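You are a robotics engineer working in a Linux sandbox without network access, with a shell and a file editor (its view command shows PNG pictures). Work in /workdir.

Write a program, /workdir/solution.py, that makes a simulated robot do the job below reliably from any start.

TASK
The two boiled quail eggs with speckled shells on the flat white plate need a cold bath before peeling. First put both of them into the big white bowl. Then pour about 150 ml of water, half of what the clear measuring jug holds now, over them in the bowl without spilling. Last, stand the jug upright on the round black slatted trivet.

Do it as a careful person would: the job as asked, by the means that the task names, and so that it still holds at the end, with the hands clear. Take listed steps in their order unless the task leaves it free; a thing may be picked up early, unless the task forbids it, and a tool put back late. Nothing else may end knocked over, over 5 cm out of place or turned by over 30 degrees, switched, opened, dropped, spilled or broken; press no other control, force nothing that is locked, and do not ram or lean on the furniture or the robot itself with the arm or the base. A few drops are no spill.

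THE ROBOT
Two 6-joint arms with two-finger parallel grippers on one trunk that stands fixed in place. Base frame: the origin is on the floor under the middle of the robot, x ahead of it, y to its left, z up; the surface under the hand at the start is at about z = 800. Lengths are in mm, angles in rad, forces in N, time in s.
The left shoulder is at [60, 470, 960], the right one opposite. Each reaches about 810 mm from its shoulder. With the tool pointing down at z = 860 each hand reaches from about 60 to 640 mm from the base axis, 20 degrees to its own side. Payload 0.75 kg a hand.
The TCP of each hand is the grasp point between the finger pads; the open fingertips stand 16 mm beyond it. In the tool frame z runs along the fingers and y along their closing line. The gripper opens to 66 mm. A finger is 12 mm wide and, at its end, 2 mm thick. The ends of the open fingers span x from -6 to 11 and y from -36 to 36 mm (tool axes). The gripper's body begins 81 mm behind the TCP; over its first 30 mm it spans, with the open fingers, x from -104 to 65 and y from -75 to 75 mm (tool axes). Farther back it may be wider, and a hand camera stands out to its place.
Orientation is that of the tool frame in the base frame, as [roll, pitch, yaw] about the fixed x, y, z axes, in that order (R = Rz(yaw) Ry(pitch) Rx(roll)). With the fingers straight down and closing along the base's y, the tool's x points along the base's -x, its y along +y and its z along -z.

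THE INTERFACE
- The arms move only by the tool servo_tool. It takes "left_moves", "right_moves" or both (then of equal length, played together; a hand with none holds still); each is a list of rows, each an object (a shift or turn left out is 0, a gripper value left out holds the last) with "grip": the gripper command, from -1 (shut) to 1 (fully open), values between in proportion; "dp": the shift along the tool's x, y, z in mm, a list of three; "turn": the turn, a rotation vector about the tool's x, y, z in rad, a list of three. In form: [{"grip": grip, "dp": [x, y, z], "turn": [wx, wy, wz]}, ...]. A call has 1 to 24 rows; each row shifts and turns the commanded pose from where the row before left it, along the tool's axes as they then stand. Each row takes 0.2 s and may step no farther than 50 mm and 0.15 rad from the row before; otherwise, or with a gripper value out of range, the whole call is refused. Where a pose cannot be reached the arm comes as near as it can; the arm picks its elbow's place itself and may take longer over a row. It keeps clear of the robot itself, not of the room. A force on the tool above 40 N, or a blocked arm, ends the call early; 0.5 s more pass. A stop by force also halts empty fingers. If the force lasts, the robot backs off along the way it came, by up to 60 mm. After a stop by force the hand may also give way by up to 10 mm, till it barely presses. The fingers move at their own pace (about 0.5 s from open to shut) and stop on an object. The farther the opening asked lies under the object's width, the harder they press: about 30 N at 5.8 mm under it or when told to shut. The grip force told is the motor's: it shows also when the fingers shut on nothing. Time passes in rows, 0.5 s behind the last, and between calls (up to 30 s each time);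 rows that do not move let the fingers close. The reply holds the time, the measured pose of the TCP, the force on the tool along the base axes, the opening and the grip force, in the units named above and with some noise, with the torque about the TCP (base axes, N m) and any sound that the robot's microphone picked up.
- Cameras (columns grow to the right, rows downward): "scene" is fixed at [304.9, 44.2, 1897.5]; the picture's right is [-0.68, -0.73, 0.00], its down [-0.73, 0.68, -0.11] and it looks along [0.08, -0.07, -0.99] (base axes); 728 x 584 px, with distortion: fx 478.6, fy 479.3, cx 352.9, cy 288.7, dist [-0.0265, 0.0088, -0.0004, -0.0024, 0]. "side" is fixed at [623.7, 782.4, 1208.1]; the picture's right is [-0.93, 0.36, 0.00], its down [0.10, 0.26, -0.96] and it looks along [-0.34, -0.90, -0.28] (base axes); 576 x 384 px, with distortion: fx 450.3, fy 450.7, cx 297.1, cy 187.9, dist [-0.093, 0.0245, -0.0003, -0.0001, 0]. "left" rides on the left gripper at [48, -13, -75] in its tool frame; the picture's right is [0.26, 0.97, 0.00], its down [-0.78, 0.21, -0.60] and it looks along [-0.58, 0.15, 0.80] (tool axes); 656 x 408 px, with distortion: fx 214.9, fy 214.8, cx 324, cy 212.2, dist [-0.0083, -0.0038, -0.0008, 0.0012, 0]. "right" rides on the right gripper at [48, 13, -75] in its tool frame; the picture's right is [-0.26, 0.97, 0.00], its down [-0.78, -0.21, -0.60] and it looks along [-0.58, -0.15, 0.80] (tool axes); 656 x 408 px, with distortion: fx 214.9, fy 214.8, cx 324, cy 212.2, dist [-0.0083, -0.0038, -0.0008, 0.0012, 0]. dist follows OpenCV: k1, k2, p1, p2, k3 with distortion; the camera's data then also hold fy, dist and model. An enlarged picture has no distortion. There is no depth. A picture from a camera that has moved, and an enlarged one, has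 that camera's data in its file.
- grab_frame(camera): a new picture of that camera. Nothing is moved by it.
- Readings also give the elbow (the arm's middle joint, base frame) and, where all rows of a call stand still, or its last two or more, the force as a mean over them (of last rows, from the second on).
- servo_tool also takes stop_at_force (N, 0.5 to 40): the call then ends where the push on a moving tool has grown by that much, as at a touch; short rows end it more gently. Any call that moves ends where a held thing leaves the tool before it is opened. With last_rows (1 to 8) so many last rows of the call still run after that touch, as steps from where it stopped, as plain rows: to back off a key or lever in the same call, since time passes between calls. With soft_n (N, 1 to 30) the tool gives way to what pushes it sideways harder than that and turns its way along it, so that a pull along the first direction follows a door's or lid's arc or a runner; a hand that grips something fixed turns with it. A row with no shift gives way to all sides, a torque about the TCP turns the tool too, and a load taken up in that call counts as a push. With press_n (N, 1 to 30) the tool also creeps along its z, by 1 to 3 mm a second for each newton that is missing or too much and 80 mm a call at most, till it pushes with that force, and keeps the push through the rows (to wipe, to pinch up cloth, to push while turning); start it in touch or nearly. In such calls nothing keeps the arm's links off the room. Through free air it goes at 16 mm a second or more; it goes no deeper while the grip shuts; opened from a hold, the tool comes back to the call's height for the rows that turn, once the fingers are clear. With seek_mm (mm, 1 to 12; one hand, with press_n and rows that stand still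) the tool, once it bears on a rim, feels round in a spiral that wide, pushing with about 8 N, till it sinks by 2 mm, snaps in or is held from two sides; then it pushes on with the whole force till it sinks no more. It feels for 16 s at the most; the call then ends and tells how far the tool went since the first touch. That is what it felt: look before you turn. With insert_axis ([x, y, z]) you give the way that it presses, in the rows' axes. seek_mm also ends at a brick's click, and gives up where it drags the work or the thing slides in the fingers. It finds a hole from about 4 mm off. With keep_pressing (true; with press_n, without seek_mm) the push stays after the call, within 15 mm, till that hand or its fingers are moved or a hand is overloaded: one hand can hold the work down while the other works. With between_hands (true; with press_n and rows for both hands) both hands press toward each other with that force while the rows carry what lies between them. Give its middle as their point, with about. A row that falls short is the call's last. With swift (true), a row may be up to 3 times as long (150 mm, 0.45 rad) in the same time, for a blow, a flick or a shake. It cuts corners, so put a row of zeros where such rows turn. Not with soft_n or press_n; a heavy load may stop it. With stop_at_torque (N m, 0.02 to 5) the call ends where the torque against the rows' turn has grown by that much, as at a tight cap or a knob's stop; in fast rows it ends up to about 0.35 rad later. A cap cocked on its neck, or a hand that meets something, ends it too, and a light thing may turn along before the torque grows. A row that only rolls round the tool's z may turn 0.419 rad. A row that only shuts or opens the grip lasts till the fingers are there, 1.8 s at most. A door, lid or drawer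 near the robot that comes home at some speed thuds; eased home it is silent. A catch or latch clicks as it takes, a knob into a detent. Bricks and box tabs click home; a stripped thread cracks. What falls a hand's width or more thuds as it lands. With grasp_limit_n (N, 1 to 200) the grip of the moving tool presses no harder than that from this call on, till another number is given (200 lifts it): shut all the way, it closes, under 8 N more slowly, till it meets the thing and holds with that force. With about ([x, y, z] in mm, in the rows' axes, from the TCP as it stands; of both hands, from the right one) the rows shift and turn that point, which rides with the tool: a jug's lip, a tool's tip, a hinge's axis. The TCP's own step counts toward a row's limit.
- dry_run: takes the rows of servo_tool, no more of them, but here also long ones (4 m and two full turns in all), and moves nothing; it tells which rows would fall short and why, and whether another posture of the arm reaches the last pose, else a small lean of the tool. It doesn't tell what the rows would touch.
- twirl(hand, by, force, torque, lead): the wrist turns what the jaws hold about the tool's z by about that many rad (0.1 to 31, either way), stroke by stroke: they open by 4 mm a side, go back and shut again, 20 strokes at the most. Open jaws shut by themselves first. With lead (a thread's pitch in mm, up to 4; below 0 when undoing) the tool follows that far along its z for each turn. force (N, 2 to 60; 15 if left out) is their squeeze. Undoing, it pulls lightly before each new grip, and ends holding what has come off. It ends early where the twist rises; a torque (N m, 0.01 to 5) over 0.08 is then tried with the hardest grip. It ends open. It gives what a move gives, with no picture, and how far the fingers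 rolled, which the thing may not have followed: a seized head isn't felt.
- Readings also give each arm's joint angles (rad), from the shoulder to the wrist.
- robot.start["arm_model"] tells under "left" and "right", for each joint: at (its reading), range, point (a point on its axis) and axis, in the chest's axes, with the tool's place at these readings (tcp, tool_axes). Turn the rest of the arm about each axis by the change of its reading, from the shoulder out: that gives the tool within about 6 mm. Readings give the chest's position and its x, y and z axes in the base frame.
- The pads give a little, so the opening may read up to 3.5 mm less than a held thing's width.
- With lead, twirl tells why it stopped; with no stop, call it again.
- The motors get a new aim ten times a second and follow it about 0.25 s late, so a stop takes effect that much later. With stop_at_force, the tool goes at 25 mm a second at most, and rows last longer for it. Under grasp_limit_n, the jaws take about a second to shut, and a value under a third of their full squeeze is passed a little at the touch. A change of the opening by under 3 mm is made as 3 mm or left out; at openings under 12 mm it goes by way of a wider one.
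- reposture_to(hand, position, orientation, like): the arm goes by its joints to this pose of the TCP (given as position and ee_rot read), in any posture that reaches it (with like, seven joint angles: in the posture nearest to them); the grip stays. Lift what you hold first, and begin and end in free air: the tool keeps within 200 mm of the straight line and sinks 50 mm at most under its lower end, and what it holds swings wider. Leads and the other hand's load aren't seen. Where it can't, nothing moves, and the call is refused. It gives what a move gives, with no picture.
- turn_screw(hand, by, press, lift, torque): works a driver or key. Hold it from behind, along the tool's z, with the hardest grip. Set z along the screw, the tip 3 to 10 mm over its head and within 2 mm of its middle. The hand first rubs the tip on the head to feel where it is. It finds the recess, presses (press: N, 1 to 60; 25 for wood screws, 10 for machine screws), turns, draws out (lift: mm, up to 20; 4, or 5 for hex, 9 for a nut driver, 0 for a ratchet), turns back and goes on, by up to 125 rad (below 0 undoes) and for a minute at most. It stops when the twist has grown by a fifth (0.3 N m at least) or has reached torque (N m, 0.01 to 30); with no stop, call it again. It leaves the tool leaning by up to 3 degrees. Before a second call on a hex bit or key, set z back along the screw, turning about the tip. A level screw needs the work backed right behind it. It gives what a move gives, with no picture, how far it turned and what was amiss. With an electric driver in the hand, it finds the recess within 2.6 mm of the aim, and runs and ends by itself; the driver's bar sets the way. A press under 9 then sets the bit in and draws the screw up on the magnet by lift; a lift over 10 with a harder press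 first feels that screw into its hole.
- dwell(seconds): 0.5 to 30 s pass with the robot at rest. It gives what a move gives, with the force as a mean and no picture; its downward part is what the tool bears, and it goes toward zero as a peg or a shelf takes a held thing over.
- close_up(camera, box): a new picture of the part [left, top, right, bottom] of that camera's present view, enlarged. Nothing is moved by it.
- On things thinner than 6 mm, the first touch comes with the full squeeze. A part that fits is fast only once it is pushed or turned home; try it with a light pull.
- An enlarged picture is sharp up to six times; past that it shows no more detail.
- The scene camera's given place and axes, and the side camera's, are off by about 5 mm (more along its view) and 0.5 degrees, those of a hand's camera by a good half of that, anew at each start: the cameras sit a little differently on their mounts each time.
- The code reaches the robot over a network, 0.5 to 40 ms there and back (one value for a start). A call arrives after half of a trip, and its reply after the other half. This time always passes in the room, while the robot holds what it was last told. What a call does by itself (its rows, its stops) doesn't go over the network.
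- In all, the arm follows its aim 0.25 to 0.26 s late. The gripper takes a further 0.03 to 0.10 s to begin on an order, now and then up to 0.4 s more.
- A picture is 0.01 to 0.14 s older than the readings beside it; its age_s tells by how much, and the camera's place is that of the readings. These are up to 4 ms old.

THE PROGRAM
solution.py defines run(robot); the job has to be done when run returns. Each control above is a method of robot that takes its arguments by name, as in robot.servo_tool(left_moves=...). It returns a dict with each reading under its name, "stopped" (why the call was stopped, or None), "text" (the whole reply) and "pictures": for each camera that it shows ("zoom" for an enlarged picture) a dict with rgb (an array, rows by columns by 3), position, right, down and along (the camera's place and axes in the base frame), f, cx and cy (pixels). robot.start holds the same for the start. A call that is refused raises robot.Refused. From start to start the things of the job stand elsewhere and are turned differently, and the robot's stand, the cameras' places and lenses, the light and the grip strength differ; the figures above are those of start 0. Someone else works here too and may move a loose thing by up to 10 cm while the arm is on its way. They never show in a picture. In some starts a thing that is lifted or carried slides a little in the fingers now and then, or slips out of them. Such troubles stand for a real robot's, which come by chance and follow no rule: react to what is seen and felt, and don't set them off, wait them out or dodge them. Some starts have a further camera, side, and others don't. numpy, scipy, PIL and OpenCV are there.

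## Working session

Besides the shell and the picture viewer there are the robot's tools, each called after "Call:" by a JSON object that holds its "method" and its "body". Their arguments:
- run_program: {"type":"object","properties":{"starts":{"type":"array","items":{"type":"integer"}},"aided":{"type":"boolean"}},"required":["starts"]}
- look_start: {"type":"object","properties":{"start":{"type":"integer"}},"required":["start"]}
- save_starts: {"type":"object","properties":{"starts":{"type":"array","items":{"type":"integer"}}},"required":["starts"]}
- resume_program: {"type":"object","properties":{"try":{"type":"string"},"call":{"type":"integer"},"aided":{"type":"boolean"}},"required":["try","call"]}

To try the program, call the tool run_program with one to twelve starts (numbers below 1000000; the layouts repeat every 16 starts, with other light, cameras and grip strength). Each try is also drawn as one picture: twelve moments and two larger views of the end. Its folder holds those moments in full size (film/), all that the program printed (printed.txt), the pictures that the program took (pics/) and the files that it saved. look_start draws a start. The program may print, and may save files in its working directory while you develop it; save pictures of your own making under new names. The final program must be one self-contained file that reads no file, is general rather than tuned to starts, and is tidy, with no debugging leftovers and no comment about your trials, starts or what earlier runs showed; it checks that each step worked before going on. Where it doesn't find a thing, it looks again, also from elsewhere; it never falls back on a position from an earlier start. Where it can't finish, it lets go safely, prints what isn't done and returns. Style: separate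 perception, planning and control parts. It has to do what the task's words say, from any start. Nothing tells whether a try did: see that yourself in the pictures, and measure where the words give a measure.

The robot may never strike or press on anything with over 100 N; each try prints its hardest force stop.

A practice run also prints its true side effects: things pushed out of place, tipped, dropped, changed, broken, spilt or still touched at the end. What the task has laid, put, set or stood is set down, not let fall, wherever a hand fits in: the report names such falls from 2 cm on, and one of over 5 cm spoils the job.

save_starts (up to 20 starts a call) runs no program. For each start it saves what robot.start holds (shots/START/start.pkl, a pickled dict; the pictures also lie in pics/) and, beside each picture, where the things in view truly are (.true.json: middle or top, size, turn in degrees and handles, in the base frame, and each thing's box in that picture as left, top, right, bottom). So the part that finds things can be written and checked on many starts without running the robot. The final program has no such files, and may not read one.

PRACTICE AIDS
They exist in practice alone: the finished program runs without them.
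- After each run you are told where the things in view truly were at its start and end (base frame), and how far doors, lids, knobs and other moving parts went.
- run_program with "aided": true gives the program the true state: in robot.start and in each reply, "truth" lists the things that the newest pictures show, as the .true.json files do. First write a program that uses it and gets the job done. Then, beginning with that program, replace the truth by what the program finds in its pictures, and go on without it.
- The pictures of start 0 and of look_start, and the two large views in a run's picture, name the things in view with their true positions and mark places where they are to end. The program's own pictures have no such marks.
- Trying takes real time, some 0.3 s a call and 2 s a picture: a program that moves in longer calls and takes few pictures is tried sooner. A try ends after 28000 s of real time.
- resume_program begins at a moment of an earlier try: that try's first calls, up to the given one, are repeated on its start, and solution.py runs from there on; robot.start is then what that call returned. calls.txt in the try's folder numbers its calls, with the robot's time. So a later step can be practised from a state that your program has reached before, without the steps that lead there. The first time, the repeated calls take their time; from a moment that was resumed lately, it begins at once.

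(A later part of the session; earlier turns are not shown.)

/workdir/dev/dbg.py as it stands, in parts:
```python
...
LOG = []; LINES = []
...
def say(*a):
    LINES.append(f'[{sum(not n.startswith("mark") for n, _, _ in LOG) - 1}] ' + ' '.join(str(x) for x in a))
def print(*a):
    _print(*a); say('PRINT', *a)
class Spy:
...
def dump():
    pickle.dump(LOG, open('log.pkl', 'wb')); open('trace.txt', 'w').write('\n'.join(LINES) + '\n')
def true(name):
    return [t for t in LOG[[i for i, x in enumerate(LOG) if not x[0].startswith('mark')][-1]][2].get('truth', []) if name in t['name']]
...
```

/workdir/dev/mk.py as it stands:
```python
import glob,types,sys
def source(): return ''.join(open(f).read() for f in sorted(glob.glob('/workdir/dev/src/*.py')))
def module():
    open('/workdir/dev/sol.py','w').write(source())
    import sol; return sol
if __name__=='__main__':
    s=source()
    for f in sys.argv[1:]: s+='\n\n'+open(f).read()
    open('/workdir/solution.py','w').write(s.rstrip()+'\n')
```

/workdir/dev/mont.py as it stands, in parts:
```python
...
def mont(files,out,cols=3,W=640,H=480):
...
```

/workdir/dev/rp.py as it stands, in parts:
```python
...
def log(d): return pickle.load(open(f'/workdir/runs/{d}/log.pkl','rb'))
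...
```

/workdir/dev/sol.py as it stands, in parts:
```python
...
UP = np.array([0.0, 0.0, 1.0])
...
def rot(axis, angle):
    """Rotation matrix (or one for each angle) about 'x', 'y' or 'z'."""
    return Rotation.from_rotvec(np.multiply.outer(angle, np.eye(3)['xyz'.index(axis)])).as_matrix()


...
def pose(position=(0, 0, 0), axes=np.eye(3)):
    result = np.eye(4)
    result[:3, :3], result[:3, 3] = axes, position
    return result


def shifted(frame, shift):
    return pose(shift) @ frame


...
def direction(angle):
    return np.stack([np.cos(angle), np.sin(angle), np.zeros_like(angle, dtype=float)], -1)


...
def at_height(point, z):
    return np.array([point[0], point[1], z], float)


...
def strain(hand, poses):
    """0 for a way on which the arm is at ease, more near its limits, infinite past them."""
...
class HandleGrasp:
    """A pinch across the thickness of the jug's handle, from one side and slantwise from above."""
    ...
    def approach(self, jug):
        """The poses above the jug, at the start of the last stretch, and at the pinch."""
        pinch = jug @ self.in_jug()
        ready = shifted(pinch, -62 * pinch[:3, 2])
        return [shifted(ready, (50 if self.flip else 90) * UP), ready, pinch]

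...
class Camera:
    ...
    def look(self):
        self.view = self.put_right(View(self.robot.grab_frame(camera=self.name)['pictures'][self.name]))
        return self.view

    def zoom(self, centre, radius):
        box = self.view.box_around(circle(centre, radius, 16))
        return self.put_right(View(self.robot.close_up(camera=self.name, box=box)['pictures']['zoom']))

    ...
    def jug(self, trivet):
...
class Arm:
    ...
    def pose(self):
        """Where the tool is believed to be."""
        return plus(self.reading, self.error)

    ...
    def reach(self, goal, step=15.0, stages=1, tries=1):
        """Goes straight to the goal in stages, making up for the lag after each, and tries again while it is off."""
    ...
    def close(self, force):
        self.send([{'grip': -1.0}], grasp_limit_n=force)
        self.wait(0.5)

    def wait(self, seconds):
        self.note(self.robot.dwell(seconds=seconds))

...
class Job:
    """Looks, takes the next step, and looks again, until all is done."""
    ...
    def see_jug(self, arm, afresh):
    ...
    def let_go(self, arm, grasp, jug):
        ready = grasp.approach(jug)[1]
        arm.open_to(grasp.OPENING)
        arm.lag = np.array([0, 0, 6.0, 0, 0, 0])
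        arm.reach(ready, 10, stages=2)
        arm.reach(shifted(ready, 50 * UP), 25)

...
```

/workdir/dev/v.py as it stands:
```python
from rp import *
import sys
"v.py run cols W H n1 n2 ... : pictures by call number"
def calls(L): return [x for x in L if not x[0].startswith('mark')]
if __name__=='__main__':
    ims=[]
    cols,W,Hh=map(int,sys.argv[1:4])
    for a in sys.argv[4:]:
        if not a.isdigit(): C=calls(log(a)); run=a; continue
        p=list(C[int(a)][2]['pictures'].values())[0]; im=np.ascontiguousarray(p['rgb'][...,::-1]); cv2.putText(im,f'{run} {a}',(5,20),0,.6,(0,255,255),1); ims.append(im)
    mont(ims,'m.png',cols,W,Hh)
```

```bash
cd /workdir; ls runs; ls runs/011_start15; cat runs/011_start15/trace.txt | cut -c1-220
```

```text
002_start1
003_start1
004_start0
004_start1
004_start2
004_start3
004_start4
004_start5
004_start6
004_start7
005_start10
005_start11
005_start12
005_start13
005_start14
005_start15
005_start8
005_start9
006_start15
007_start15
008_start15
009_start12
010_start0
010_start1
010_start2
010_start3
011_start0
011_start15
011_start7
calls.txt
film
film.png
log.pkl
pics
printed.txt
solution.py
trace.txt
[7] SURVEY bowl [360.  14. 898.] plate [369. 256. 818.] trivet [620. -31. 818.] jug [ 369. -232.  800.] 33 eggs [array([405., 281.]), array([348., 307.])] cups 2
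[7] PICK left [405. 281. 819.] -2.49 0
[10]   error left [-9.8  6.8 -1.8] [-1. -0.  0.] at [394. 286. 956.]
[10]   egg shift [-1.1 -2.   0. ] -7
[12]   reach [403. 278. 870.] miss [-0.5  1.2 -1.6] [ 0.3  0.1 -0.1] lag [-1.  0. -7.] w 44.0
[13]   egg shift [-0.7 -0.5  0. ] -3
[14]   reach [402. 278. 852.] miss [0.3 0.3 1.1] [-0.2  0.1 -0.1] lag [-1.  1. -6.] w 44.0
[16]   reach [402. 278. 828.] miss [-0.   2.  -0.2] [-0.1 -0.2 -0.1] lag [-1.  3. -7.] w 44.0
[18]   closed 25.7
[19]   reach [402. 276. 950.] miss [ 2.7 -0.8  6.3] [-0.5 -2.   0. ] lag [ 2. -1. 13.] w 25.7
[21]   error left [-11.8  13.6  -2.6] [-1.2 -0.   0.2] at [ 349.   39. 1028.]
[25]   reach [348.  31. 832.] miss [ -0.3   2.1 -12. ] [ 1.3  0.7 -0.2] lag [-2.  0. -5.] w 25.7
[27]   reach [348.  31. 950.] miss [ 2.2 -1.2  9.2] [-1.5 -1.2 -0.4] lag [ 2. -1. 15.] w 37.7
[33] SURVEY bowl [360.  14. 898.] plate [369. 256. 818.] trivet [620. -31. 818.] jug [ 369. -232.  800.] 33 eggs [array([348.,  27.]), array([348., 307.])] cups 2
[33] PICK left [348. 307. 819.] 5.1 0
[36]   error left [-9.6 12.8 -4.3] [-1.2  0.1 -0.1] at [341. 312. 952.]
[36]   egg shift [1.2 1.  0. ] -2
[38]   reach [350. 306. 870.] miss [-1.5  0.  -0.1] [ 0.  -0.2 -0.3] lag [-1. -0. -5.] w 43.7
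[39]   egg shift [-0.3  0.5  0. ] -1
[41]   reach [350. 307. 852.] miss [1.5 0.2 1.9] [-0.1 -0.2  0.2] lag [-2.  2. -5.] w 43.7
[43]   reach [350. 307. 828.] miss [-0.1 -0.2 -0.3] [-0.2  0.1  0.1] lag [-3.  2. -7.] w 43.7
[45]   closed 26.0
[46]   reach [349. 307. 950.] miss [ 2.6 -1.1  2.8] [-0.4 -1.5 -0.1] lag [ 2. -1. 10.] w 26.0
[48]   error left [-12.1  19.1  -2.2] [-3.1  0.7 -0.1] at [ 374.    4. 1029.]
[52]   reach [372.  -5. 832.] miss [ -0.9   0.9 -12.5] [1.1 0.9 0.1] lag [-3. -0. -6.] w 26.0
[54]   reach [372.  -5. 950.] miss [ 0.1 -1.5  9.8] [-1.5 -0.9 -0.1] lag [ 0. -1. 16.] w 38.0
[60] SURVEY bowl [360.  14. 898.] plate [369. 256. 818.] trivet [619. -33. 818.] jug [ 369. -232.  800.] 33 eggs [array([372., -23.]), array([348.,  27.])] cups 2
[60] PLAN 0.67 HandleGrasp(hand='right', side=-1, pitch=0.96, skew=0.0, flip=False) pour 105 rest [619. -33. 818.] 90 h 935.0
[63]   error right [-9.5  7.4  1.4] [-0.2  2.   3.2] at [ 210. -175. 1073.]
[63]   content 294
[64]   reach [ 261. -239. 1015.] miss [ 2.3 -3.7  5. ] [ 0.7 -0.5  0. ] lag [ 2. -3.  4.] w 38.0
[66]   reach [ 261. -239.  925.] miss [-1.2  1.6 -0.9] [-0.4  0.2  0.1] lag [-1. -1. -3.] w 38.0
[67]   error right [-9.1  6.6  0.4] [0.1 1.2 3.3] at [ 263. -242.  925.]
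[67]   content 304
[70]   reach [ 289. -282.  889.] miss [ 0.2 -1.8  0.4] [0.1 0.3 0. ] lag [ 1. -4. -4.] w 37.7
[72]   closed 9.8
[73]   reach [ 289. -282.  924.] miss [ 2.9  1.4 -1.3] [ 1.4 -1.9  0.1] lag [ 2.  1. 11.] w 10.0
[74]   reach [ 289. -282. 1024.] miss [1.5 0.1 1.4] [ 0.6 -1.  -0.1] lag [ 4.  1. 12.] w 10.0
[76]   water 0  | jug off [19. -1. -3.] tilt true 8 bel 1.4 dyaw -1
[81]   water 0  | jug off [19. -3. -2.] tilt true 55 bel 51.2 dyaw -1
[84]   water 0  | jug off [19. -3. -1.] tilt true 57 bel 53.3 dyaw -1
[87]   water 0  | jug off [20. -4. -1.] tilt true 59 bel 54.8 dyaw -1
[90]   water 0  | jug off [19. -3. -1.] tilt true 60 bel 56.4 dyaw -1
[93]   water 0  | jug off [20. -3. -1.] tilt true 62 bel 58.1 dyaw -1
[96]   water 53  | jug off [19. -3. -0.] tilt true 63 bel 60.0 dyaw -1
[99]   water 62  | jug off [19. -3.  0.] tilt true 64 bel 61.4 dyaw -0
[102]   water 76  | jug off [18. -2. -0.] tilt true 66 bel 63.6 dyaw -0
[105]   water 101  | jug off [18. -2.  0.] tilt true 67 bel 64.9 dyaw 0
[108]   water 114  | jug off [18. -1. -0.] tilt true 68 bel 66.5 dyaw 0
[111]   water 114  | jug off [17. -1.  1.] tilt true 69 bel 67.5 dyaw 1
[114]   water 139  | jug off [18. -2. -0.] tilt true 70 bel 68.4 dyaw 1
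[117]   water 222  | jug off [18. -2.  1.] tilt true 70 bel 68.7 dyaw 2
[121]   follow_up False  | jug off [18. -0.  2.] tilt true 5 bel 1.5 dyaw -0
[124]   follow_up False  | jug off [19. -4.  2.] tilt true 4 bel 1.2 dyaw -0
[126]   reach [ 617. -128.  937.] miss [-0.7  1.1 -1.2] [ 0.   0.4 -0.1] lag [2. 2. 0.] w 9.4
[136]   let go at [624. -31. 817.] lag [2. 2. 0.] | jug off [17. -2.  3.] tilt true 2 bel 1.4 dyaw 1
[139]   reach [ 569. -127.  939.] miss [ 0.4 -0.8  0.9] [-0.2 -0.3  0.3] lag [-0.  1. 21.] w 38.4
[140]   reach [ 569. -127.  989.] miss [ 1.9 -0.3  6.7] [ 1.  -0.5 -0.1] lag [ 1.  1. 26.] w 38.4
[145]   water 221  
[145] SURVEY bowl [360.  14. 898.] plate [369. 256. 818.] trivet [622. -33. 818.] jug [634. -30. 818.] 90 eggs [] cups 2
[145] PRINT Done, with about 221 ml in the bowl.
```

```bash
cd /workdir; cat runs/011_start7/trace.txt | cut -c1-220 | sed -n 30,80p
```

```text
[64]   content 294
[65]   reach [ 281. -222. 1019.] miss [ 0.6  0.6 -5.1] [-1.2  0.5  0.1] lag [ 0.  0. -4.] w 37.9
[67]   reach [ 281. -222.  929.] miss [-1.3  0.3  1.1] [-0.1  0.1  0.1] lag [-3. -1. -6.] w 37.9
[68]   error right [ 1.  21.2  0.7] [ 0.6 -2.9  0.8] at [ 278. -221.  922.]
[68]   content 289
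[71]   reach [ 328. -215.  889.] miss [ 1.4 -1.3 -0.6] [ 0.4 -0.1 -0.3] lag [ 2.  1. -3.] w 37.8
[73]   closed 8.5
[74]   reach [ 328. -215.  924.] miss [2.6 3.4 0.3] [ 0.1 -1.1  0.9] lag [ 2.  3. 12.] w 9.5
[75]    STOP stopped in row 3 (right hand): the held thing left the tool; the commanded pose is now the measured one
[75] PRINT Looking again, because the right arm: stopped in row 3 (right hand): the held thing left the tool; the commanded pose is now the measured one.
[81] SURVEY bowl [374. -38. 898.] plate [386. 204. 818.] trivet [ 603. -107.  818.] jug [ 373. -285.  800.] -97 eggs [array([393., -70.]), array([357., -61.])] cups 1
[81] PLAN NONE
[81] PRINT Looking again, because the jug cannot be reached or brought to its place.
[86] SURVEY bowl [374. -38. 898.] plate [386. 204. 818.] trivet [ 603. -107.  818.] jug [ 373. -285.  800.] -97 eggs [array([393., -70.]), array([358., -61.])] cups 1
[86] PLAN NONE
[86] PRINT Looking again, because the jug cannot be reached or brought to its place.
[91] SURVEY bowl [374. -38. 898.] plate [386. 204. 818.] trivet [ 603. -107.  818.] jug [ 373. -284.  800.] -98 eggs [array([394., -70.]), array([357., -61.])] cups 1
[91] PLAN NONE
[91] PRINT Looking again, because the jug cannot be reached or brought to its place.
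[96] SURVEY bowl [374. -38. 898.] plate [386. 204. 818.] trivet [ 603. -107.  818.] jug [ 373. -284.  800.] -97 eggs [array([393., -70.]), array([357., -61.])] cups 1
[96] PLAN NONE
[96] PRINT Looking again, because the jug cannot be reached or brought to its place.
[101] SURVEY bowl [374. -38. 898.] plate [386. 204. 818.] trivet [ 603. -107.  818.] jug [ 373. -285.  800.] -98 eggs [array([393., -70.]), array([358., -61.])] cups 1
[101] PLAN NONE
[101] PRINT Looking again, because the jug cannot be reached or brought to its place.
[106] SURVEY bowl [374. -38. 898.] plate [386. 204. 818.] trivet [ 603. -107.  818.] jug [ 373. -284.  800.] -98 eggs [array([394., -70.]), array([357., -61.])] cups 1
[106] PLAN NONE
[106] PRINT Looking again, because the jug cannot be reached or brought to its place.
[111] SURVEY bowl [374. -38. 898.] plate [386. 204. 818.] trivet [ 603. -107.  818.] jug [ 373. -285.  800.] -97 eggs [array([393., -70.]), array([357., -61.])] cups 1
[111] PLAN NONE
[111] PRINT Looking again, because the jug cannot be reached or brought to its place.
[116] SURVEY bowl [374. -38. 898.] plate [386. 204. 818.] trivet [ 603. -107.  818.] jug [ 373. -284.  800.] -98 eggs [array([393., -70.]), array([357., -61.])] cups 1
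[116] PLAN NONE
[116] PRINT Looking again, because the jug cannot be reached or brought to its place.
[121] SURVEY bowl [374. -38. 898.] plate [386. 204. 818.] trivet [ 603. -107.  818.] jug [ 373. -285.  800.] -98 eggs [array([393., -70.]), array([357., -61.])] cups 1
[121] PLAN NONE
[121] PRINT Looking again, because the jug cannot be reached or brought to its place.
[126] SURVEY bowl [374. -38. 899.] plate [386. 204. 818.] trivet [ 603. -107.  818.] jug [ 373. -284.  800.] -98 eggs [array([393., -70.]), array([357., -61.])] cups 1
[126] PLAN NONE
[126] PRINT Looking again, because the jug cannot be reached or brought to its place.
[131] SURVEY bowl [374. -38. 898.] plate [386. 204. 818.] trivet [ 603. -107.  818.] jug [ 373. -284.  800.] -98 eggs [array([393., -70.]), array([357., -61.])] cups 1
[131] PLAN NONE
[131] PRINT Looking again, because the jug cannot be reached or brought to its place.
[136] SURVEY bowl [374. -38. 898.] plate [386. 204. 818.] trivet [ 603. -107.  818.] jug [ 373. -285.  800.] -98 eggs [array([393., -70.]), array([357., -61.])] cups 1
[136] PLAN NONE
[136] PRINT Looking again, because the jug cannot be reached or brought to its place.
[141] SURVEY bowl [374. -38. 898.] plate [386. 204. 818.] trivet [ 603. -107.  818.] jug [ 373. -284.  800.] -98 eggs [array([393., -70.]), array([357., -61.])] cups 1
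[141] PLAN NONE
[141] PRINT Looking again, because the jug cannot be reached or brought to its place.
[141] PRINT Not done: the water is not poured; the jug is not on the trivet
```

```bash
cd /workdir/dev; python v.py 2 984 612 011_start7 64 68 011_start15 67 011_start0 $(python - <<'E'
from v import *
C=calls(log('011_start0'))
print([i for i,(n,kw,r) in enumerate(C) if n=='grab_frame' and kw['camera']!='scene'][-1])
E
); sed -n 60,80p ../runs/011_start7/calls.txt | cut -c1-200; ls ../runs/011_start7/film
```

```text
60 85.7 s close_up
61 85.8 s close_up
62 87.6 s servo_tool
63 91.2 s servo_tool
64 91.2 s grab_frame
65 94.0 s servo_tool
66 95.6 s servo_tool
67 96.3 s servo_tool
68 96.4 s grab_frame
69 97.9 s servo_tool
70 99.0 s servo_tool
71 100.2 s servo_tool
72 101.1 s servo_tool
73 102.2 s dwell
74 104.5 s servo_tool
75 106.0 s servo_tool
76 110.3 s servo_tool
77 110.3 s grab_frame
78 111.3 s close_up
79 111.5 s close_up
80 111.8 s close_up
00_0s.png
01_17s.png
02_39s.png
03_54s.png
04_71s.png
05_84s.png
06_102s.png
07_112s.png
08_117s.png
09_121s.png
10_126s.png
11_131s.png
```

View /workdir/dev/m.png

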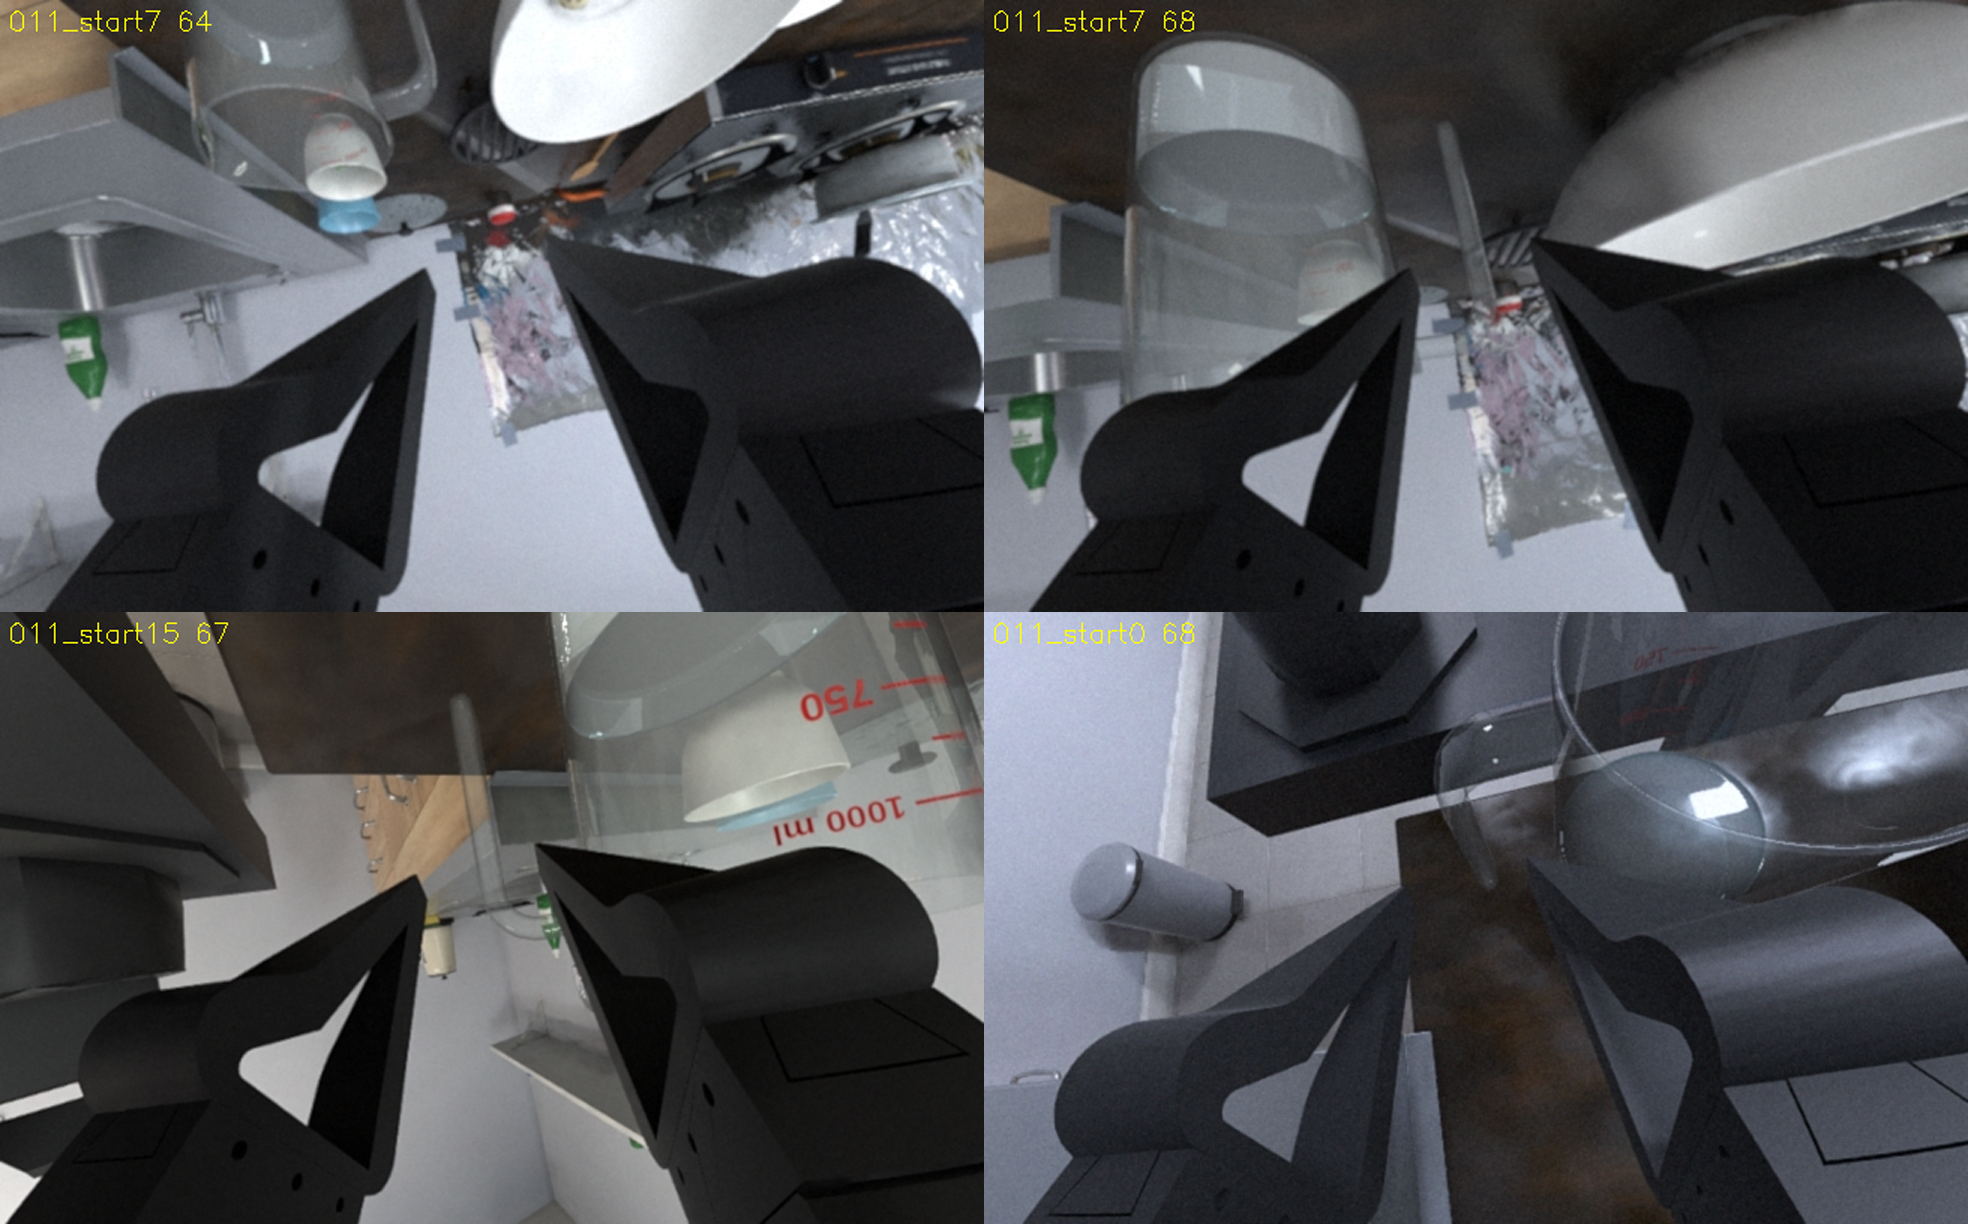

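```bash
cd /workdir/dev; cat > xh.py <<'E'
# harness for resumed experiments
def resumed(robot):
    spy = Spy(robot)
    st = dict(spy.dwell(seconds=0.5)); st['pictures'] = {}
    for c in ('scene', 'left', 'right'): st['pictures'][c] = spy.grab_frame(camera=c)['pictures'][c]
    spy.start = st
    return spy, Job(spy)
def tj():
    t = true('jug')
    return (np.array(t[0]['centre']).round(1), t[0]['yaw'], t[0].get('tilt')) if t else None
def run(robot):
    try: experiment(*resumed(robot))
    except Exception:
        traceback.print_exc(); say(traceback.format_exc())
    dump()
E
python - <<'E'
from v import *
L=log('011_start7')
for n,kw,r in L:
    if n=='mark:jug': print(kw)
E
grep -n PLAN ../runs/011_start7/trace.txt | head -2; sed -n 28,32p ../runs/011_start7/trace.txt
```

```text
{'world': {'bowl': array([374.04, -38.1 , 898.5 ]), 'plate': array([385.78, 203.55, 818.5 ]), 'trivet': array([ 603., -107.,  818.]), 'jug': array([[   0.13,    0.99,    0.  ,  342.06],
       [  -0.99,    0.13,    0.  , -309.05],
       [   0.  ,    0.  ,    1.  ,  800.  ],
       [   0.  ,    0.  ,    0.  ,    1.  ]]), 'cups': [array([ 532.5, -340. ,  874. ])], 'eggs': [{'centre': array([393.34, -69.63, 821.  ]), 'yaw': np.float64(2.0861833859858585)}, {'centre': array([357.5 , -61.04, 821.  ]), 'yaw': np.float64(2.197306696886301)}]}, 'afresh': True, 'error': array([0., 0., 0., 0., 0., 0.]), 'hand': 'right'}
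{'world': {'bowl': array([374.04, -38.1 , 898.5 ]), 'plate': array([385.78, 203.55, 818.5 ]), 'trivet': array([ 603., -107.,  818.]), 'jug': array([[   0.13,    0.99,    0.  ,  342.06],
       [  -0.99,    0.13,    0.  , -309.05],
       [   0.  ,    0.  ,    1.  ,  800.  ],
       [   0.  ,    0.  ,    0.  ,    1.  ]]), 'cups': [array([ 532.5, -340. ,  874. ])], 'eggs': [{'centre': array([393.34, -69.63, 821.  ]), 'yaw': np.float64(2.0861833859858585)}, {'centre': array([357.5 , -61.04, 821.  ]), 'yaw': np.float64(2.197306696886301)}]}, 'afresh': False, 'error': array([ 5.02, 20.01,  6.4 ,  0.02, -0.06,  0.01]), 'hand': 'right'}
28:[61] PLAN 1.05 HandleGrasp(hand='right', side=1, pitch=0.87, skew=0.0, flip=False) pour -30 rest [ 603. -107.  818.] 20 h 935.0
41:[81] PLAN NONE
[61] PLAN 1.05 HandleGrasp(hand='right', side=1, pitch=0.87, skew=0.0, flip=False) pour -30 rest [ 603. -107.  818.] 20 h 935.0
[64]   error right [ 5.  20.   6.4] [ 1.4 -3.7  0.3] at [ 215. -210. 1080.]
[64]   content 294
[65]   reach [ 281. -222. 1019.] miss [ 0.6  0.6 -5.1] [-1.2  0.5  0.1] lag [ 0.  0. -4.] w 37.9
[67]   reach [ 281. -222.  929.] miss [-1.3  0.3  1.1] [-0.1  0.1  0.1] lag [-3. -1. -6.] w 37.9
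```

```bash
cd /workdir/dev; cat > x2.py <<'E'
def experiment(robot, job):
    arm = job.arms['right']; w = job.world
    w.bowl = np.array([374.04, -38.1, 898.5]); w.jug = pose([342.06, -309.05, 800], rot('z', np.arctan2(-0.99, 0.13)))
    arm.error = np.r_[1, 21.2, 0.7, np.radians([0.6, -2.9, 0.8])]
    arm.lag = np.array([-3, -1, -6., 0, 0, 0])
    g = HandleGrasp('right', 1, 0.87, 0.0, False); arm.grasp = g
    above, ready, pinch = g.approach(w.jug)
    say(tj())
    arm.reach(ready, 10, tries=1)
    for d in (40, 30, 22, 16, 12, 8, 4, 0):
        arm.reach(shifted(pinch, -d * pinch[:3, 2]), 8)
        arm.camera.look(); job.overhead.zoom(at_height(w.jug[:3, 3], 900), 150)
        say(d, tj(), LOG[-3][2]['right_force'])
    arm.close(200); arm.camera.look(); job.overhead.zoom(at_height(w.jug[:3, 3], 900), 150); say('closed', tj())
E
python mk.py dbg.py xh.py x2.py
```

```text
(no output)
```

Call:
{"method": "resume_program", "body": {"try": "011_start7", "call": 67, "aided": true}}

```text
start 7: the program ran to its end; ended at 108 s after 33 calls; force stops 0; side effects: jug is still touched; picture: runs/012_start7/film.png
truly, at the start (base frame, mm): quail egg middle [379.0, 195.0, 819.0], turned -173.0 degrees; serving bowl middle [370.0, -40.0, 850.0], turned -90.0 degrees; quail egg middle [327.0, 177.0, 819.0], turned -141.0 degrees; measuring jug middle [336.0, -295.0, 872.0], turned 100.0 degrees; trivet middle [598.0, -108.0, 809.0], turned -1.0 degrees; side plate middle [380.0, 200.0, 810.0], turned -90.0 degrees; right burner knob middle [539.0, 332.0, 851.0], turned to 0.0 degrees (shut 0.0, open 160.0); cup of peas middle [530.0, -340.0, 838.0], turned -90.0 degrees
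truly, at the end (base frame, mm): quail egg middle [388.0, -71.0, 821.0], turned -63.0 degrees; serving bowl middle [370.0, -40.0, 850.0], turned -90.0 degrees; quail egg middle [352.0, -61.0, 821.0], turned 125.0 degrees; measuring jug middle [343.0, -295.0, 872.0], turned 96.0 degrees; trivet middle [598.0, -108.0, 809.0], turned -1.0 degrees; cup of peas middle [530.0, -340.0, 838.0], turned -90.0 degrees; cup of sweetcorn middle [655.0, -385.0, 838.0], turned -90.0 degrees; side plate middle [380.0, 200.0, 810.0], turned -90.0 degrees
truly, parts that move: right burner knob turns from 0 (shut) to 160 (open) degrees: 0 at the start, 0 to 0 on the way, 0 at the end
```

```bash
cd /workdir/dev; cat ../runs/012_start7/trace.txt; python - <<'E'
from v import *
C=calls(log('012_start7'))
ims=[]
for i,(n,kw,r) in enumerate(C):
    if n=='grab_frame' and kw['camera']=='right':
        im=np.ascontiguousarray(r['pictures']['right']['rgb'][...,::-1]); im=(255*(im/255)**.7).astype(np.uint8)[20:330,150:500].copy(); cv2.putText(im,str(i),(5,20),0,.6,(0,255,255),1); ims.append(im)
mont(ims[1:],'m.png',3,640,560)
E
```

```text
[4] (array([ 336., -295.,  872.]), 100.0, 0)
[5]   reach [ 281. -222.  929.] miss [3.8 0.1 8.3] [ 0.5 -0.4 -0.5] lag [ 0. -1.  1.] w 37.9
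[6]   reach [ 298. -219.  915.] miss [3.5 4.6 2. ] [ 0.5 -0.   0.1] lag [3. 3. 2.] w 37.9
[8] 40 (array([ 336., -295.,  872.]), 100.0, 0) [-6.9, -9.9, 1.2]
[9]   reach [ 305. -218.  909.] miss [0.9 0.4 0.5] [ 0.2 -0.1 -0.1] lag [4. 3. 3.] w 37.9
[11] 30 (array([ 336., -295.,  872.]), 100.0, 0) [-6.7, -9.7, 1.1]
[12]   reach [ 312. -218.  903.] miss [0.9 0.5 0.2] [-0.1 -0.1 -0.1] lag [4. 3. 3.] w 37.9
[14] 22 (array([ 336., -295.,  872.]), 100.0, 0) [-8.0, -9.6, 1.4]
[15]   reach [ 316. -217.  900.] miss [ 0.5 -0.5  0.6] [-0.   0.  -0.1] lag [5. 3. 3.] w 37.9
[17] 16 (array([ 336., -295.,  872.]), 100.0, 0) [-7.8, -9.3, 2.9]
[18]   reach [ 319. -217.  897.] miss [ 0.3 -1.2  0.2] [ 0.   0.2 -0.2] lag [5. 2. 3.] w 37.9
[20] 12 (array([ 337., -295.,  872.]), 100.0, 0) [-8.8, -8.6, 3.1]
[21]   reach [ 322. -216.  894.] miss [ 0.7 -1.3 -0.9] [-0.2  0.1 -0.1] lag [5. 1. 3.] w 37.8
[23] 8 (array([ 338., -295.,  873.]), 99.0, 0) [-9.2, -7.1, 3.9]
[24]   reach [ 325. -216.  892.] miss [-0.1 -0.4 -0.7] [-0.4  0.2 -0.1] lag [5. 1. 2.] w 37.7
[26] 4 (array([ 341., -296.,  873.]), 97.0, 0) [-7.2, -5.7, 3.8]
[27]   reach [ 328. -215.  889.] miss [ 0.1  0.  -0.6] [ 0.2 -0.2  0.1] lag [6. 1. 2.] w 37.7
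[29] 0 (array([ 343., -296.,  873.]), 96.0, 0) [-9.4, -7.8, 2.8]
[31]   closed 8.5
[33] closed (array([ 343., -295.,  872.]), 96.0, 0)
```

View /workdir/dev/m.png

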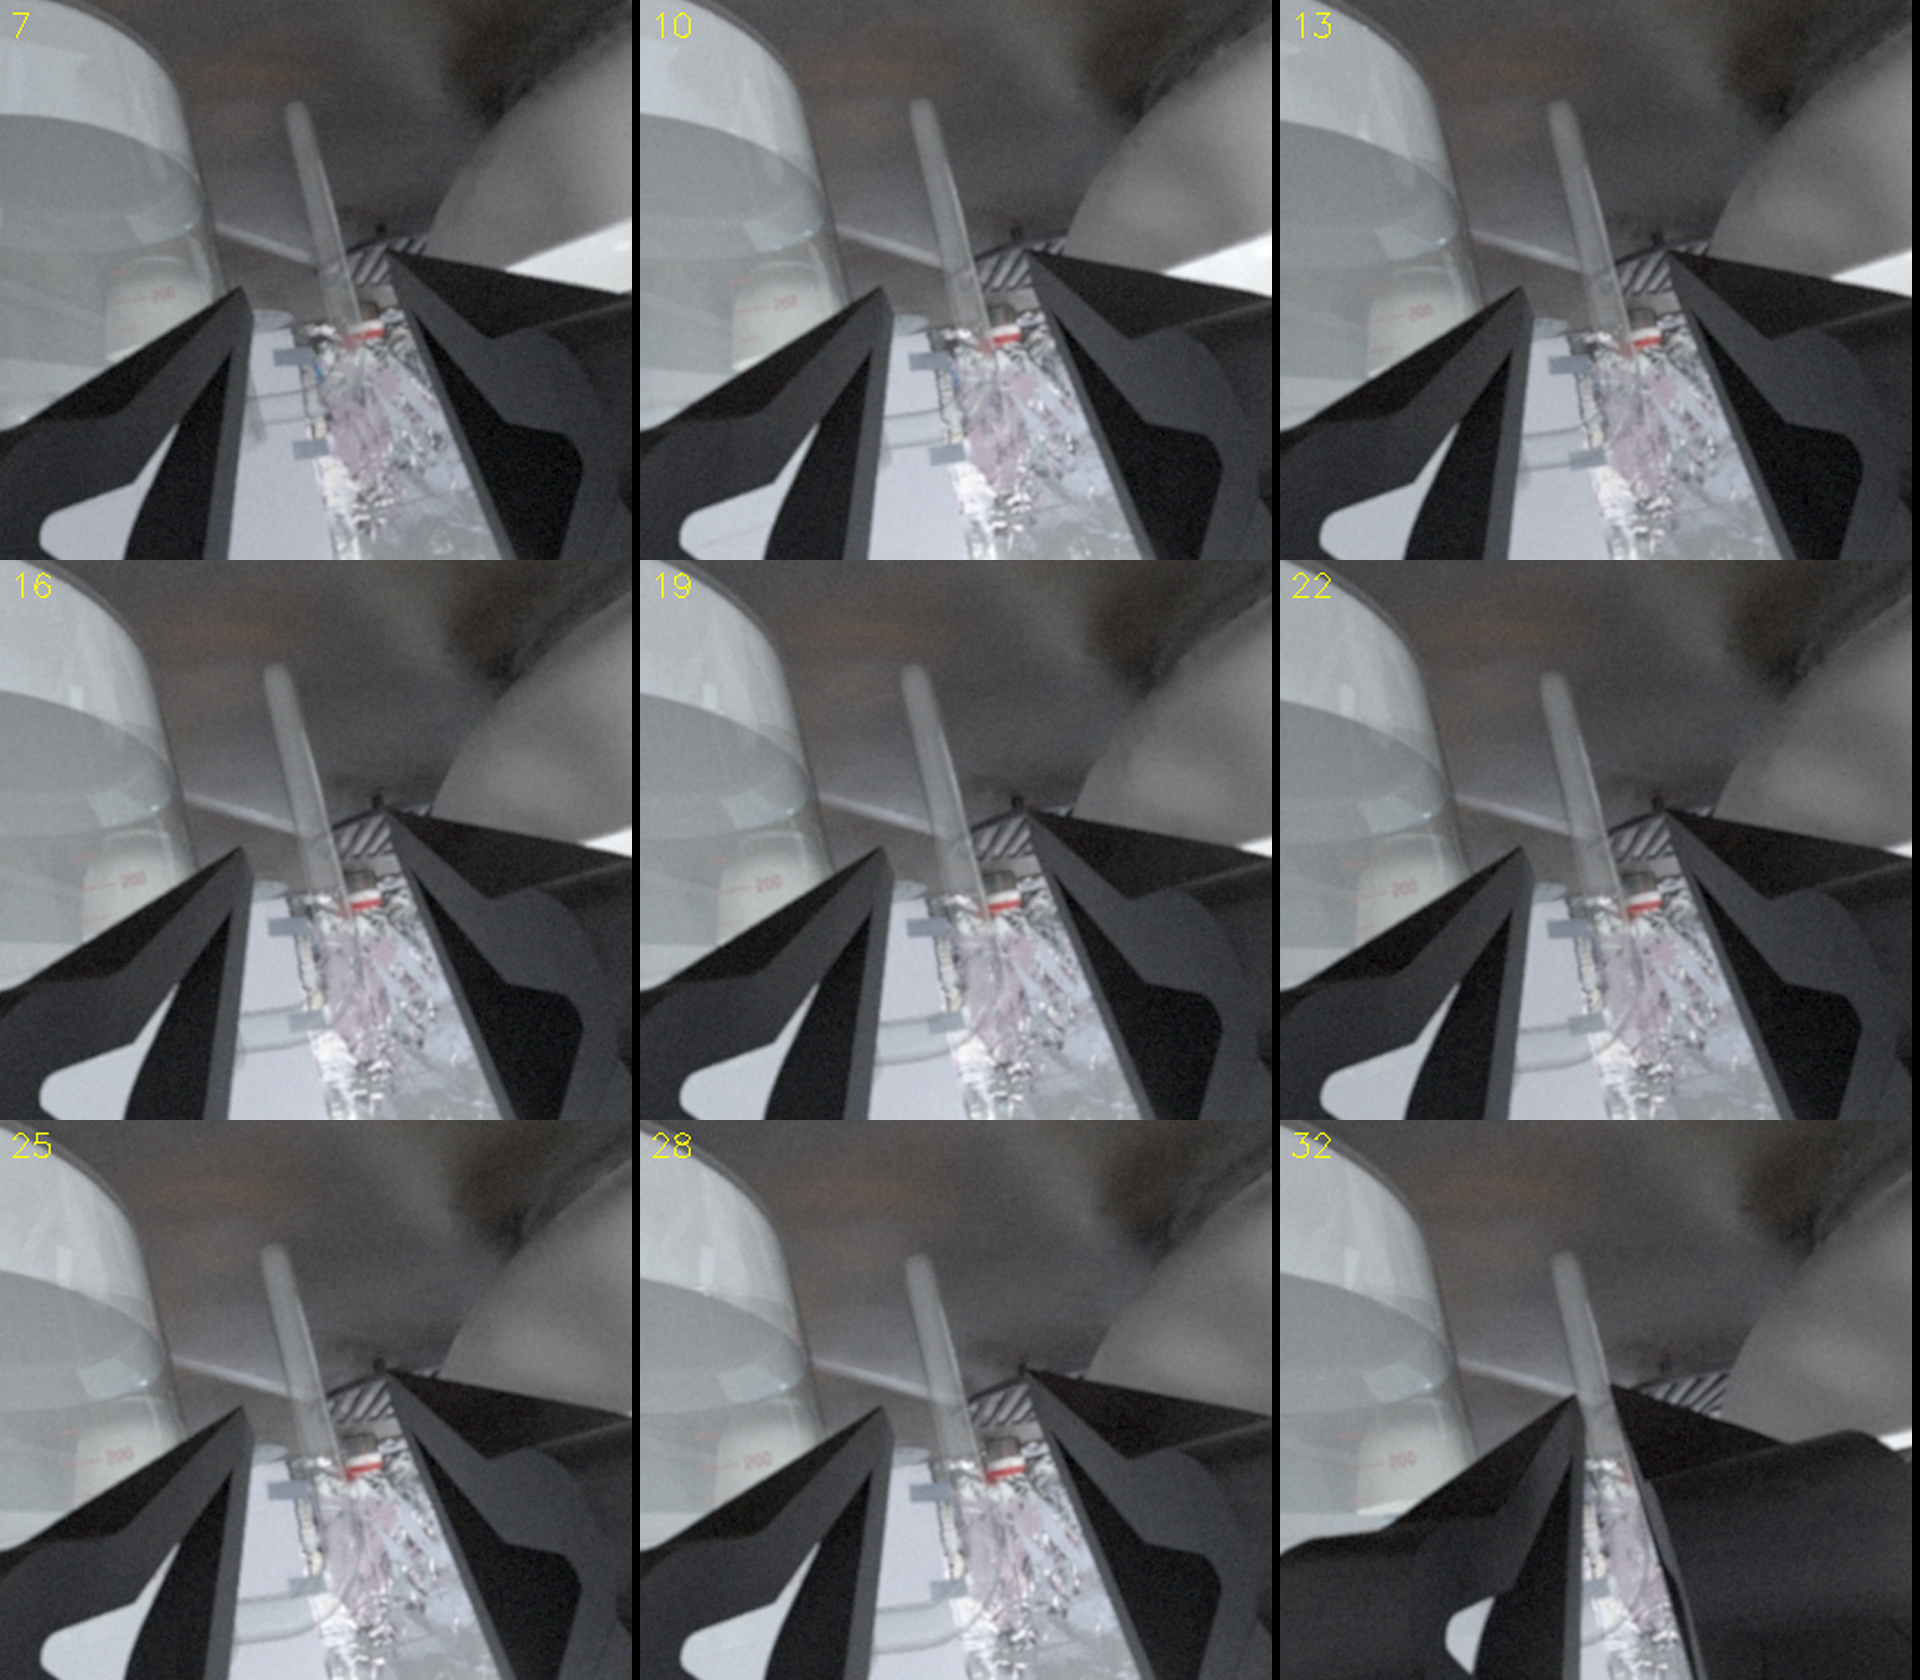

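```bash
cd /workdir/dev; cat > x2.py <<'E'
PINCH_HEIGHT = 76.0
def experiment(robot, job):
    arm = job.arms['right']; w = job.world
    w.bowl = np.array([374.04, -38.1, 898.5]); w.jug = pose([342.06, -309.05, 800], rot('z', np.arctan2(-0.99, 0.13)))
    arm.error = np.r_[1, 21.2, 0.7, np.radians([0.6, -2.9, 0.8])]
    arm.lag = np.array([-3, -1, -6., 0, 0, 0])
    g = HandleGrasp('right', 1, 0.87, 0.0, False); arm.grasp = g
    above, ready, pinch = g.approach(w.jug)
    say(tj())
    arm.reach(ready, 10, tries=1)
    for d in (40, 25, 12, 6, 0, -4, -8, -12, -16):
        arm.reach(shifted(pinch, -d * pinch[:3, 2]), 8)
        arm.camera.look(); job.overhead.zoom(at_height(w.jug[:3, 3], 900), 150)
        say(d, tj(), LOG[-3][2]['right_force'])
    arm.close(200); arm.camera.look(); job.overhead.zoom(at_height(w.jug[:3, 3], 900), 150); say('closed', tj())
E
python mk.py dbg.py xh.py x2.py
```

```text
(no output)
```

Call:
{"method": "resume_program", "body": {"try": "011_start7", "call": 67, "aided": true}}

```text
start 7: the program ran to its end; ended at 109 s after 36 calls; force stops 0; side effects: jug is still touched; picture: runs/013_start7/film.png
truly, at the start (base frame, mm): quail egg middle [379.0, 195.0, 819.0], turned -173.0 degrees; serving bowl middle [370.0, -40.0, 850.0], turned -90.0 degrees; quail egg middle [327.0, 177.0, 819.0], turned -141.0 degrees; measuring jug middle [336.0, -295.0, 872.0], turned 100.0 degrees; trivet middle [598.0, -108.0, 809.0], turned -1.0 degrees; side plate middle [380.0, 200.0, 810.0], turned -90.0 degrees; right burner knob middle [539.0, 332.0, 851.0], turned to 0.0 degrees (shut 0.0, open 160.0); cup of peas middle [530.0, -340.0, 838.0], turned -90.0 degrees
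truly, at the end (base frame, mm): quail egg middle [388.0, -71.0, 821.0], turned -63.0 degrees; serving bowl middle [370.0, -40.0, 850.0], turned -90.0 degrees; quail egg middle [352.0, -61.0, 821.0], turned 125.0 degrees; measuring jug middle [357.0, -290.0, 873.0], turned 97.0 degrees; trivet middle [598.0, -108.0, 809.0], turned -1.0 degrees; cup of peas middle [530.0, -340.0, 838.0], turned -90.0 degrees; cup of sweetcorn middle [655.0, -385.0, 838.0], turned -90.0 degrees; side plate middle [380.0, 200.0, 810.0], turned -90.0 degrees
truly, parts that move: right burner knob turns from 0 (shut) to 160 (open) degrees: 0 at the start, 0 to 0 on the way, 0 at the end
```

```bash
cd /workdir/dev; cat ../runs/013_start7/trace.txt
```

```text
[4] (array([ 336., -295.,  872.]), 100.0, 0)
[5]   reach [ 281. -222.  917.] miss [4.  0.1 4.3] [ 0.1 -0.1 -0.2] lag [ 0. -1. -3.] w 37.9
[6]   reach [ 298. -219.  903.] miss [3.9 5.  4.7] [ 0.9 -0.5 -0.2] lag [3. 3. 1.] w 37.9
[8] 40 (array([ 336., -295.,  872.]), 100.0, 0) [-6.7, -10.5, 2.9]
[9]   reach [ 309. -218.  893.] miss [ 1.1 -0.4  1.1] [ 0.1 -0.2 -0.1] lag [4. 3. 2.] w 37.9
[11] 25 (array([ 336., -295.,  872.]), 100.0, 0) [-6.4, -9.6, 2.6]
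[12]   reach [ 319. -217.  885.] miss [0.7 0.3 0.9] [ 0.1  0.1 -0.1] lag [5. 3. 3.] w 37.9
[14] 12 (array([ 336., -295.,  872.]), 100.0, 0) [-7.4, -9.8, 3.4]
[15]   reach [ 324. -216.  881.] miss [ 0.2 -1.  -2.1] [-0.2  0.3 -0.3] lag [5. 2. 1.] w 37.9
[17] 6 (array([ 339., -294.,  872.]), 99.0, 0) [-10.7, -9.5, 6.9]
[18]   reach [ 328. -215.  877.] miss [ 0.7 -0.2  1.3] [-0.2 -0.1  0.3] lag [6. 2. 2.] w 37.9
[20] 0 (array([ 343., -294.,  873.]), 98.0, 0) [-10.6, -9.7, 4.9]
[21]   reach [ 331. -215.  875.] miss [ 0.4 -0.1  1.1] [-0.2 -0.1  0.2] lag [6. 2. 3.] w 37.9
[23] -4 (array([ 347., -294.,  873.]), 98.0, 0) [-9.8, -8.4, 4.9]
[24]   reach [ 334. -215.  872.] miss [-0.1 -0.1 -0.2] [-0.2 -0.1  0.2] lag [6. 2. 3.] w 37.9
[26] -8 (array([ 350., -294.,  873.]), 97.0, 0) [-9.6, -8.6, 4.7]
[27]   reach [ 337. -214.  870.] miss [ 0.2  0.  -0.7] [ 0.5  0.  -0.2] lag [6. 2. 2.] w 37.9
[29] -12 (array([ 353., -294.,  873.]), 97.0, 0) [-7.8, -8.8, 4.4]
[30]   reach [ 340. -214.  867.] miss [-0.1  0.1 -0.3] [ 0.   0.  -0.2] lag [6. 2. 2.] w 37.9
[32] -16 (array([ 356., -294.,  872.]), 96.0, 0) [-9.0, -9.2, 5.3]
[34]   closed 7.7
[36] closed (array([ 357., -290.,  873.]), 97.0, 0)
```

```bash
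cd /workdir/dev; grep -h "PLAN 0\|PLAN 1\|closed [0-9]\.\|closed 1" ../runs/011_start0/trace.txt; cat > x2.py <<'E'
def tpose():
    c, y, t = tj(); y = np.radians(y)
    return pose(at_height(c - 15 * direction(y), 800), rot('z', y + np.pi))
def experiment(robot, job):
    global PINCH_HEIGHT
    arm = job.arms['right']; w = job.world
    w.bowl = np.array([374.04, -38.1, 898.5]); j0 = pose([342.06, -309.05, 800], rot('z', np.arctan2(-0.99, 0.13)))
    arm.error = np.r_[1, 21.2, 0.7, np.radians([0.6, -2.9, 0.8])]
    arm.lag = np.array([-3, -1, -6., 0, 0, 0]); t0 = tpose()
    def look(): job.overhead.zoom(at_height(w.jug[:3, 3], 900), 150); return tj()
    for H, pitch in ((88, 0.96), (88, 1.08), (80, 1.08), (96, 1.08), (88, 1.2)):
        PINCH_HEIGHT = H; w.jug = tpose() @ np.linalg.inv(t0) @ j0
        g = HandleGrasp('right', 1, pitch, 0.0, False); arm.grasp = g
        above, ready, pinch = g.approach(w.jug)
        say('=====', H, pitch, tj(), strain('right', [ready, pinch]))
        arm.reach(ready, 10, tries=2); job.see_jug(arm, False); before = tj()
        for d in (30, 12, 8, 4, 0, -4, -8, -12, -16, -20):
            arm.reach(shifted(pinch, -d * pinch[:3, 2]), 8); LINES.pop()
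            now = look(); say(d, now)
            if np.abs(now[0] - before[0]).max() >= 2: break
        arm.close(200); arm.camera.look(); say('closed', look())
        low = arm.pose
        arm.lag = np.array([0, 0, 12.0, 0, 0, 0])
        arm.reach(shifted(low, 22 * UP), 6); arm.wait(2); arm.camera.look(); say('lifted', look(), arm.opening)
        arm.lag[2] = 4
        arm.reach(low, 4)
        job.let_go(arm, g, w.jug); look()
E
python mk.py dbg.py xh.py x2.py
```

```text
[73]   closed 9.7
```

Call:
{"method": "resume_program", "body": {"try": "011_start7", "call": 67, "aided": true}}

```text
start 7: the program ran to its end; ended at 204 s after 141 calls; force stops 0; side effects: none; picture: runs/014_start7/film.png
truly, at the start (base frame, mm): quail egg middle [379.0, 195.0, 819.0], turned -173.0 degrees; serving bowl middle [370.0, -40.0, 850.0], turned -90.0 degrees; quail egg middle [327.0, 177.0, 819.0], turned -141.0 degrees; measuring jug middle [336.0, -295.0, 872.0], turned 100.0 degrees; trivet middle [598.0, -108.0, 809.0], turned -1.0 degrees; side plate middle [380.0, 200.0, 810.0], turned -90.0 degrees; right burner knob middle [539.0, 332.0, 851.0], turned to 0.0 degrees (shut 0.0, open 160.0); cup of peas middle [530.0, -340.0, 838.0], turned -90.0 degrees
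truly, at the end (base frame, mm): quail egg middle [406.0, -49.0, 821.0], turned -73.0 degrees; serving bowl middle [374.0, -27.0, 850.0], turned -90.0 degrees; quail egg middle [355.0, -49.0, 821.0], turned 126.0 degrees; measuring jug middle [385.0, -239.0, 872.0], turned 111.0 degrees; trivet middle [598.0, -108.0, 809.0], turned -1.0 degrees; cup of peas middle [530.0, -340.0, 838.0], turned -90.0 degrees; cup of sweetcorn middle [655.0, -385.0, 838.0], turned -90.0 degrees; side plate middle [380.0, 200.0, 810.0], turned -90.0 degrees
truly, parts that move: right burner knob turns from 0 (shut) to 160 (open) degrees: 0 at the start, 0 to 0 on the way, 0 at the end
```

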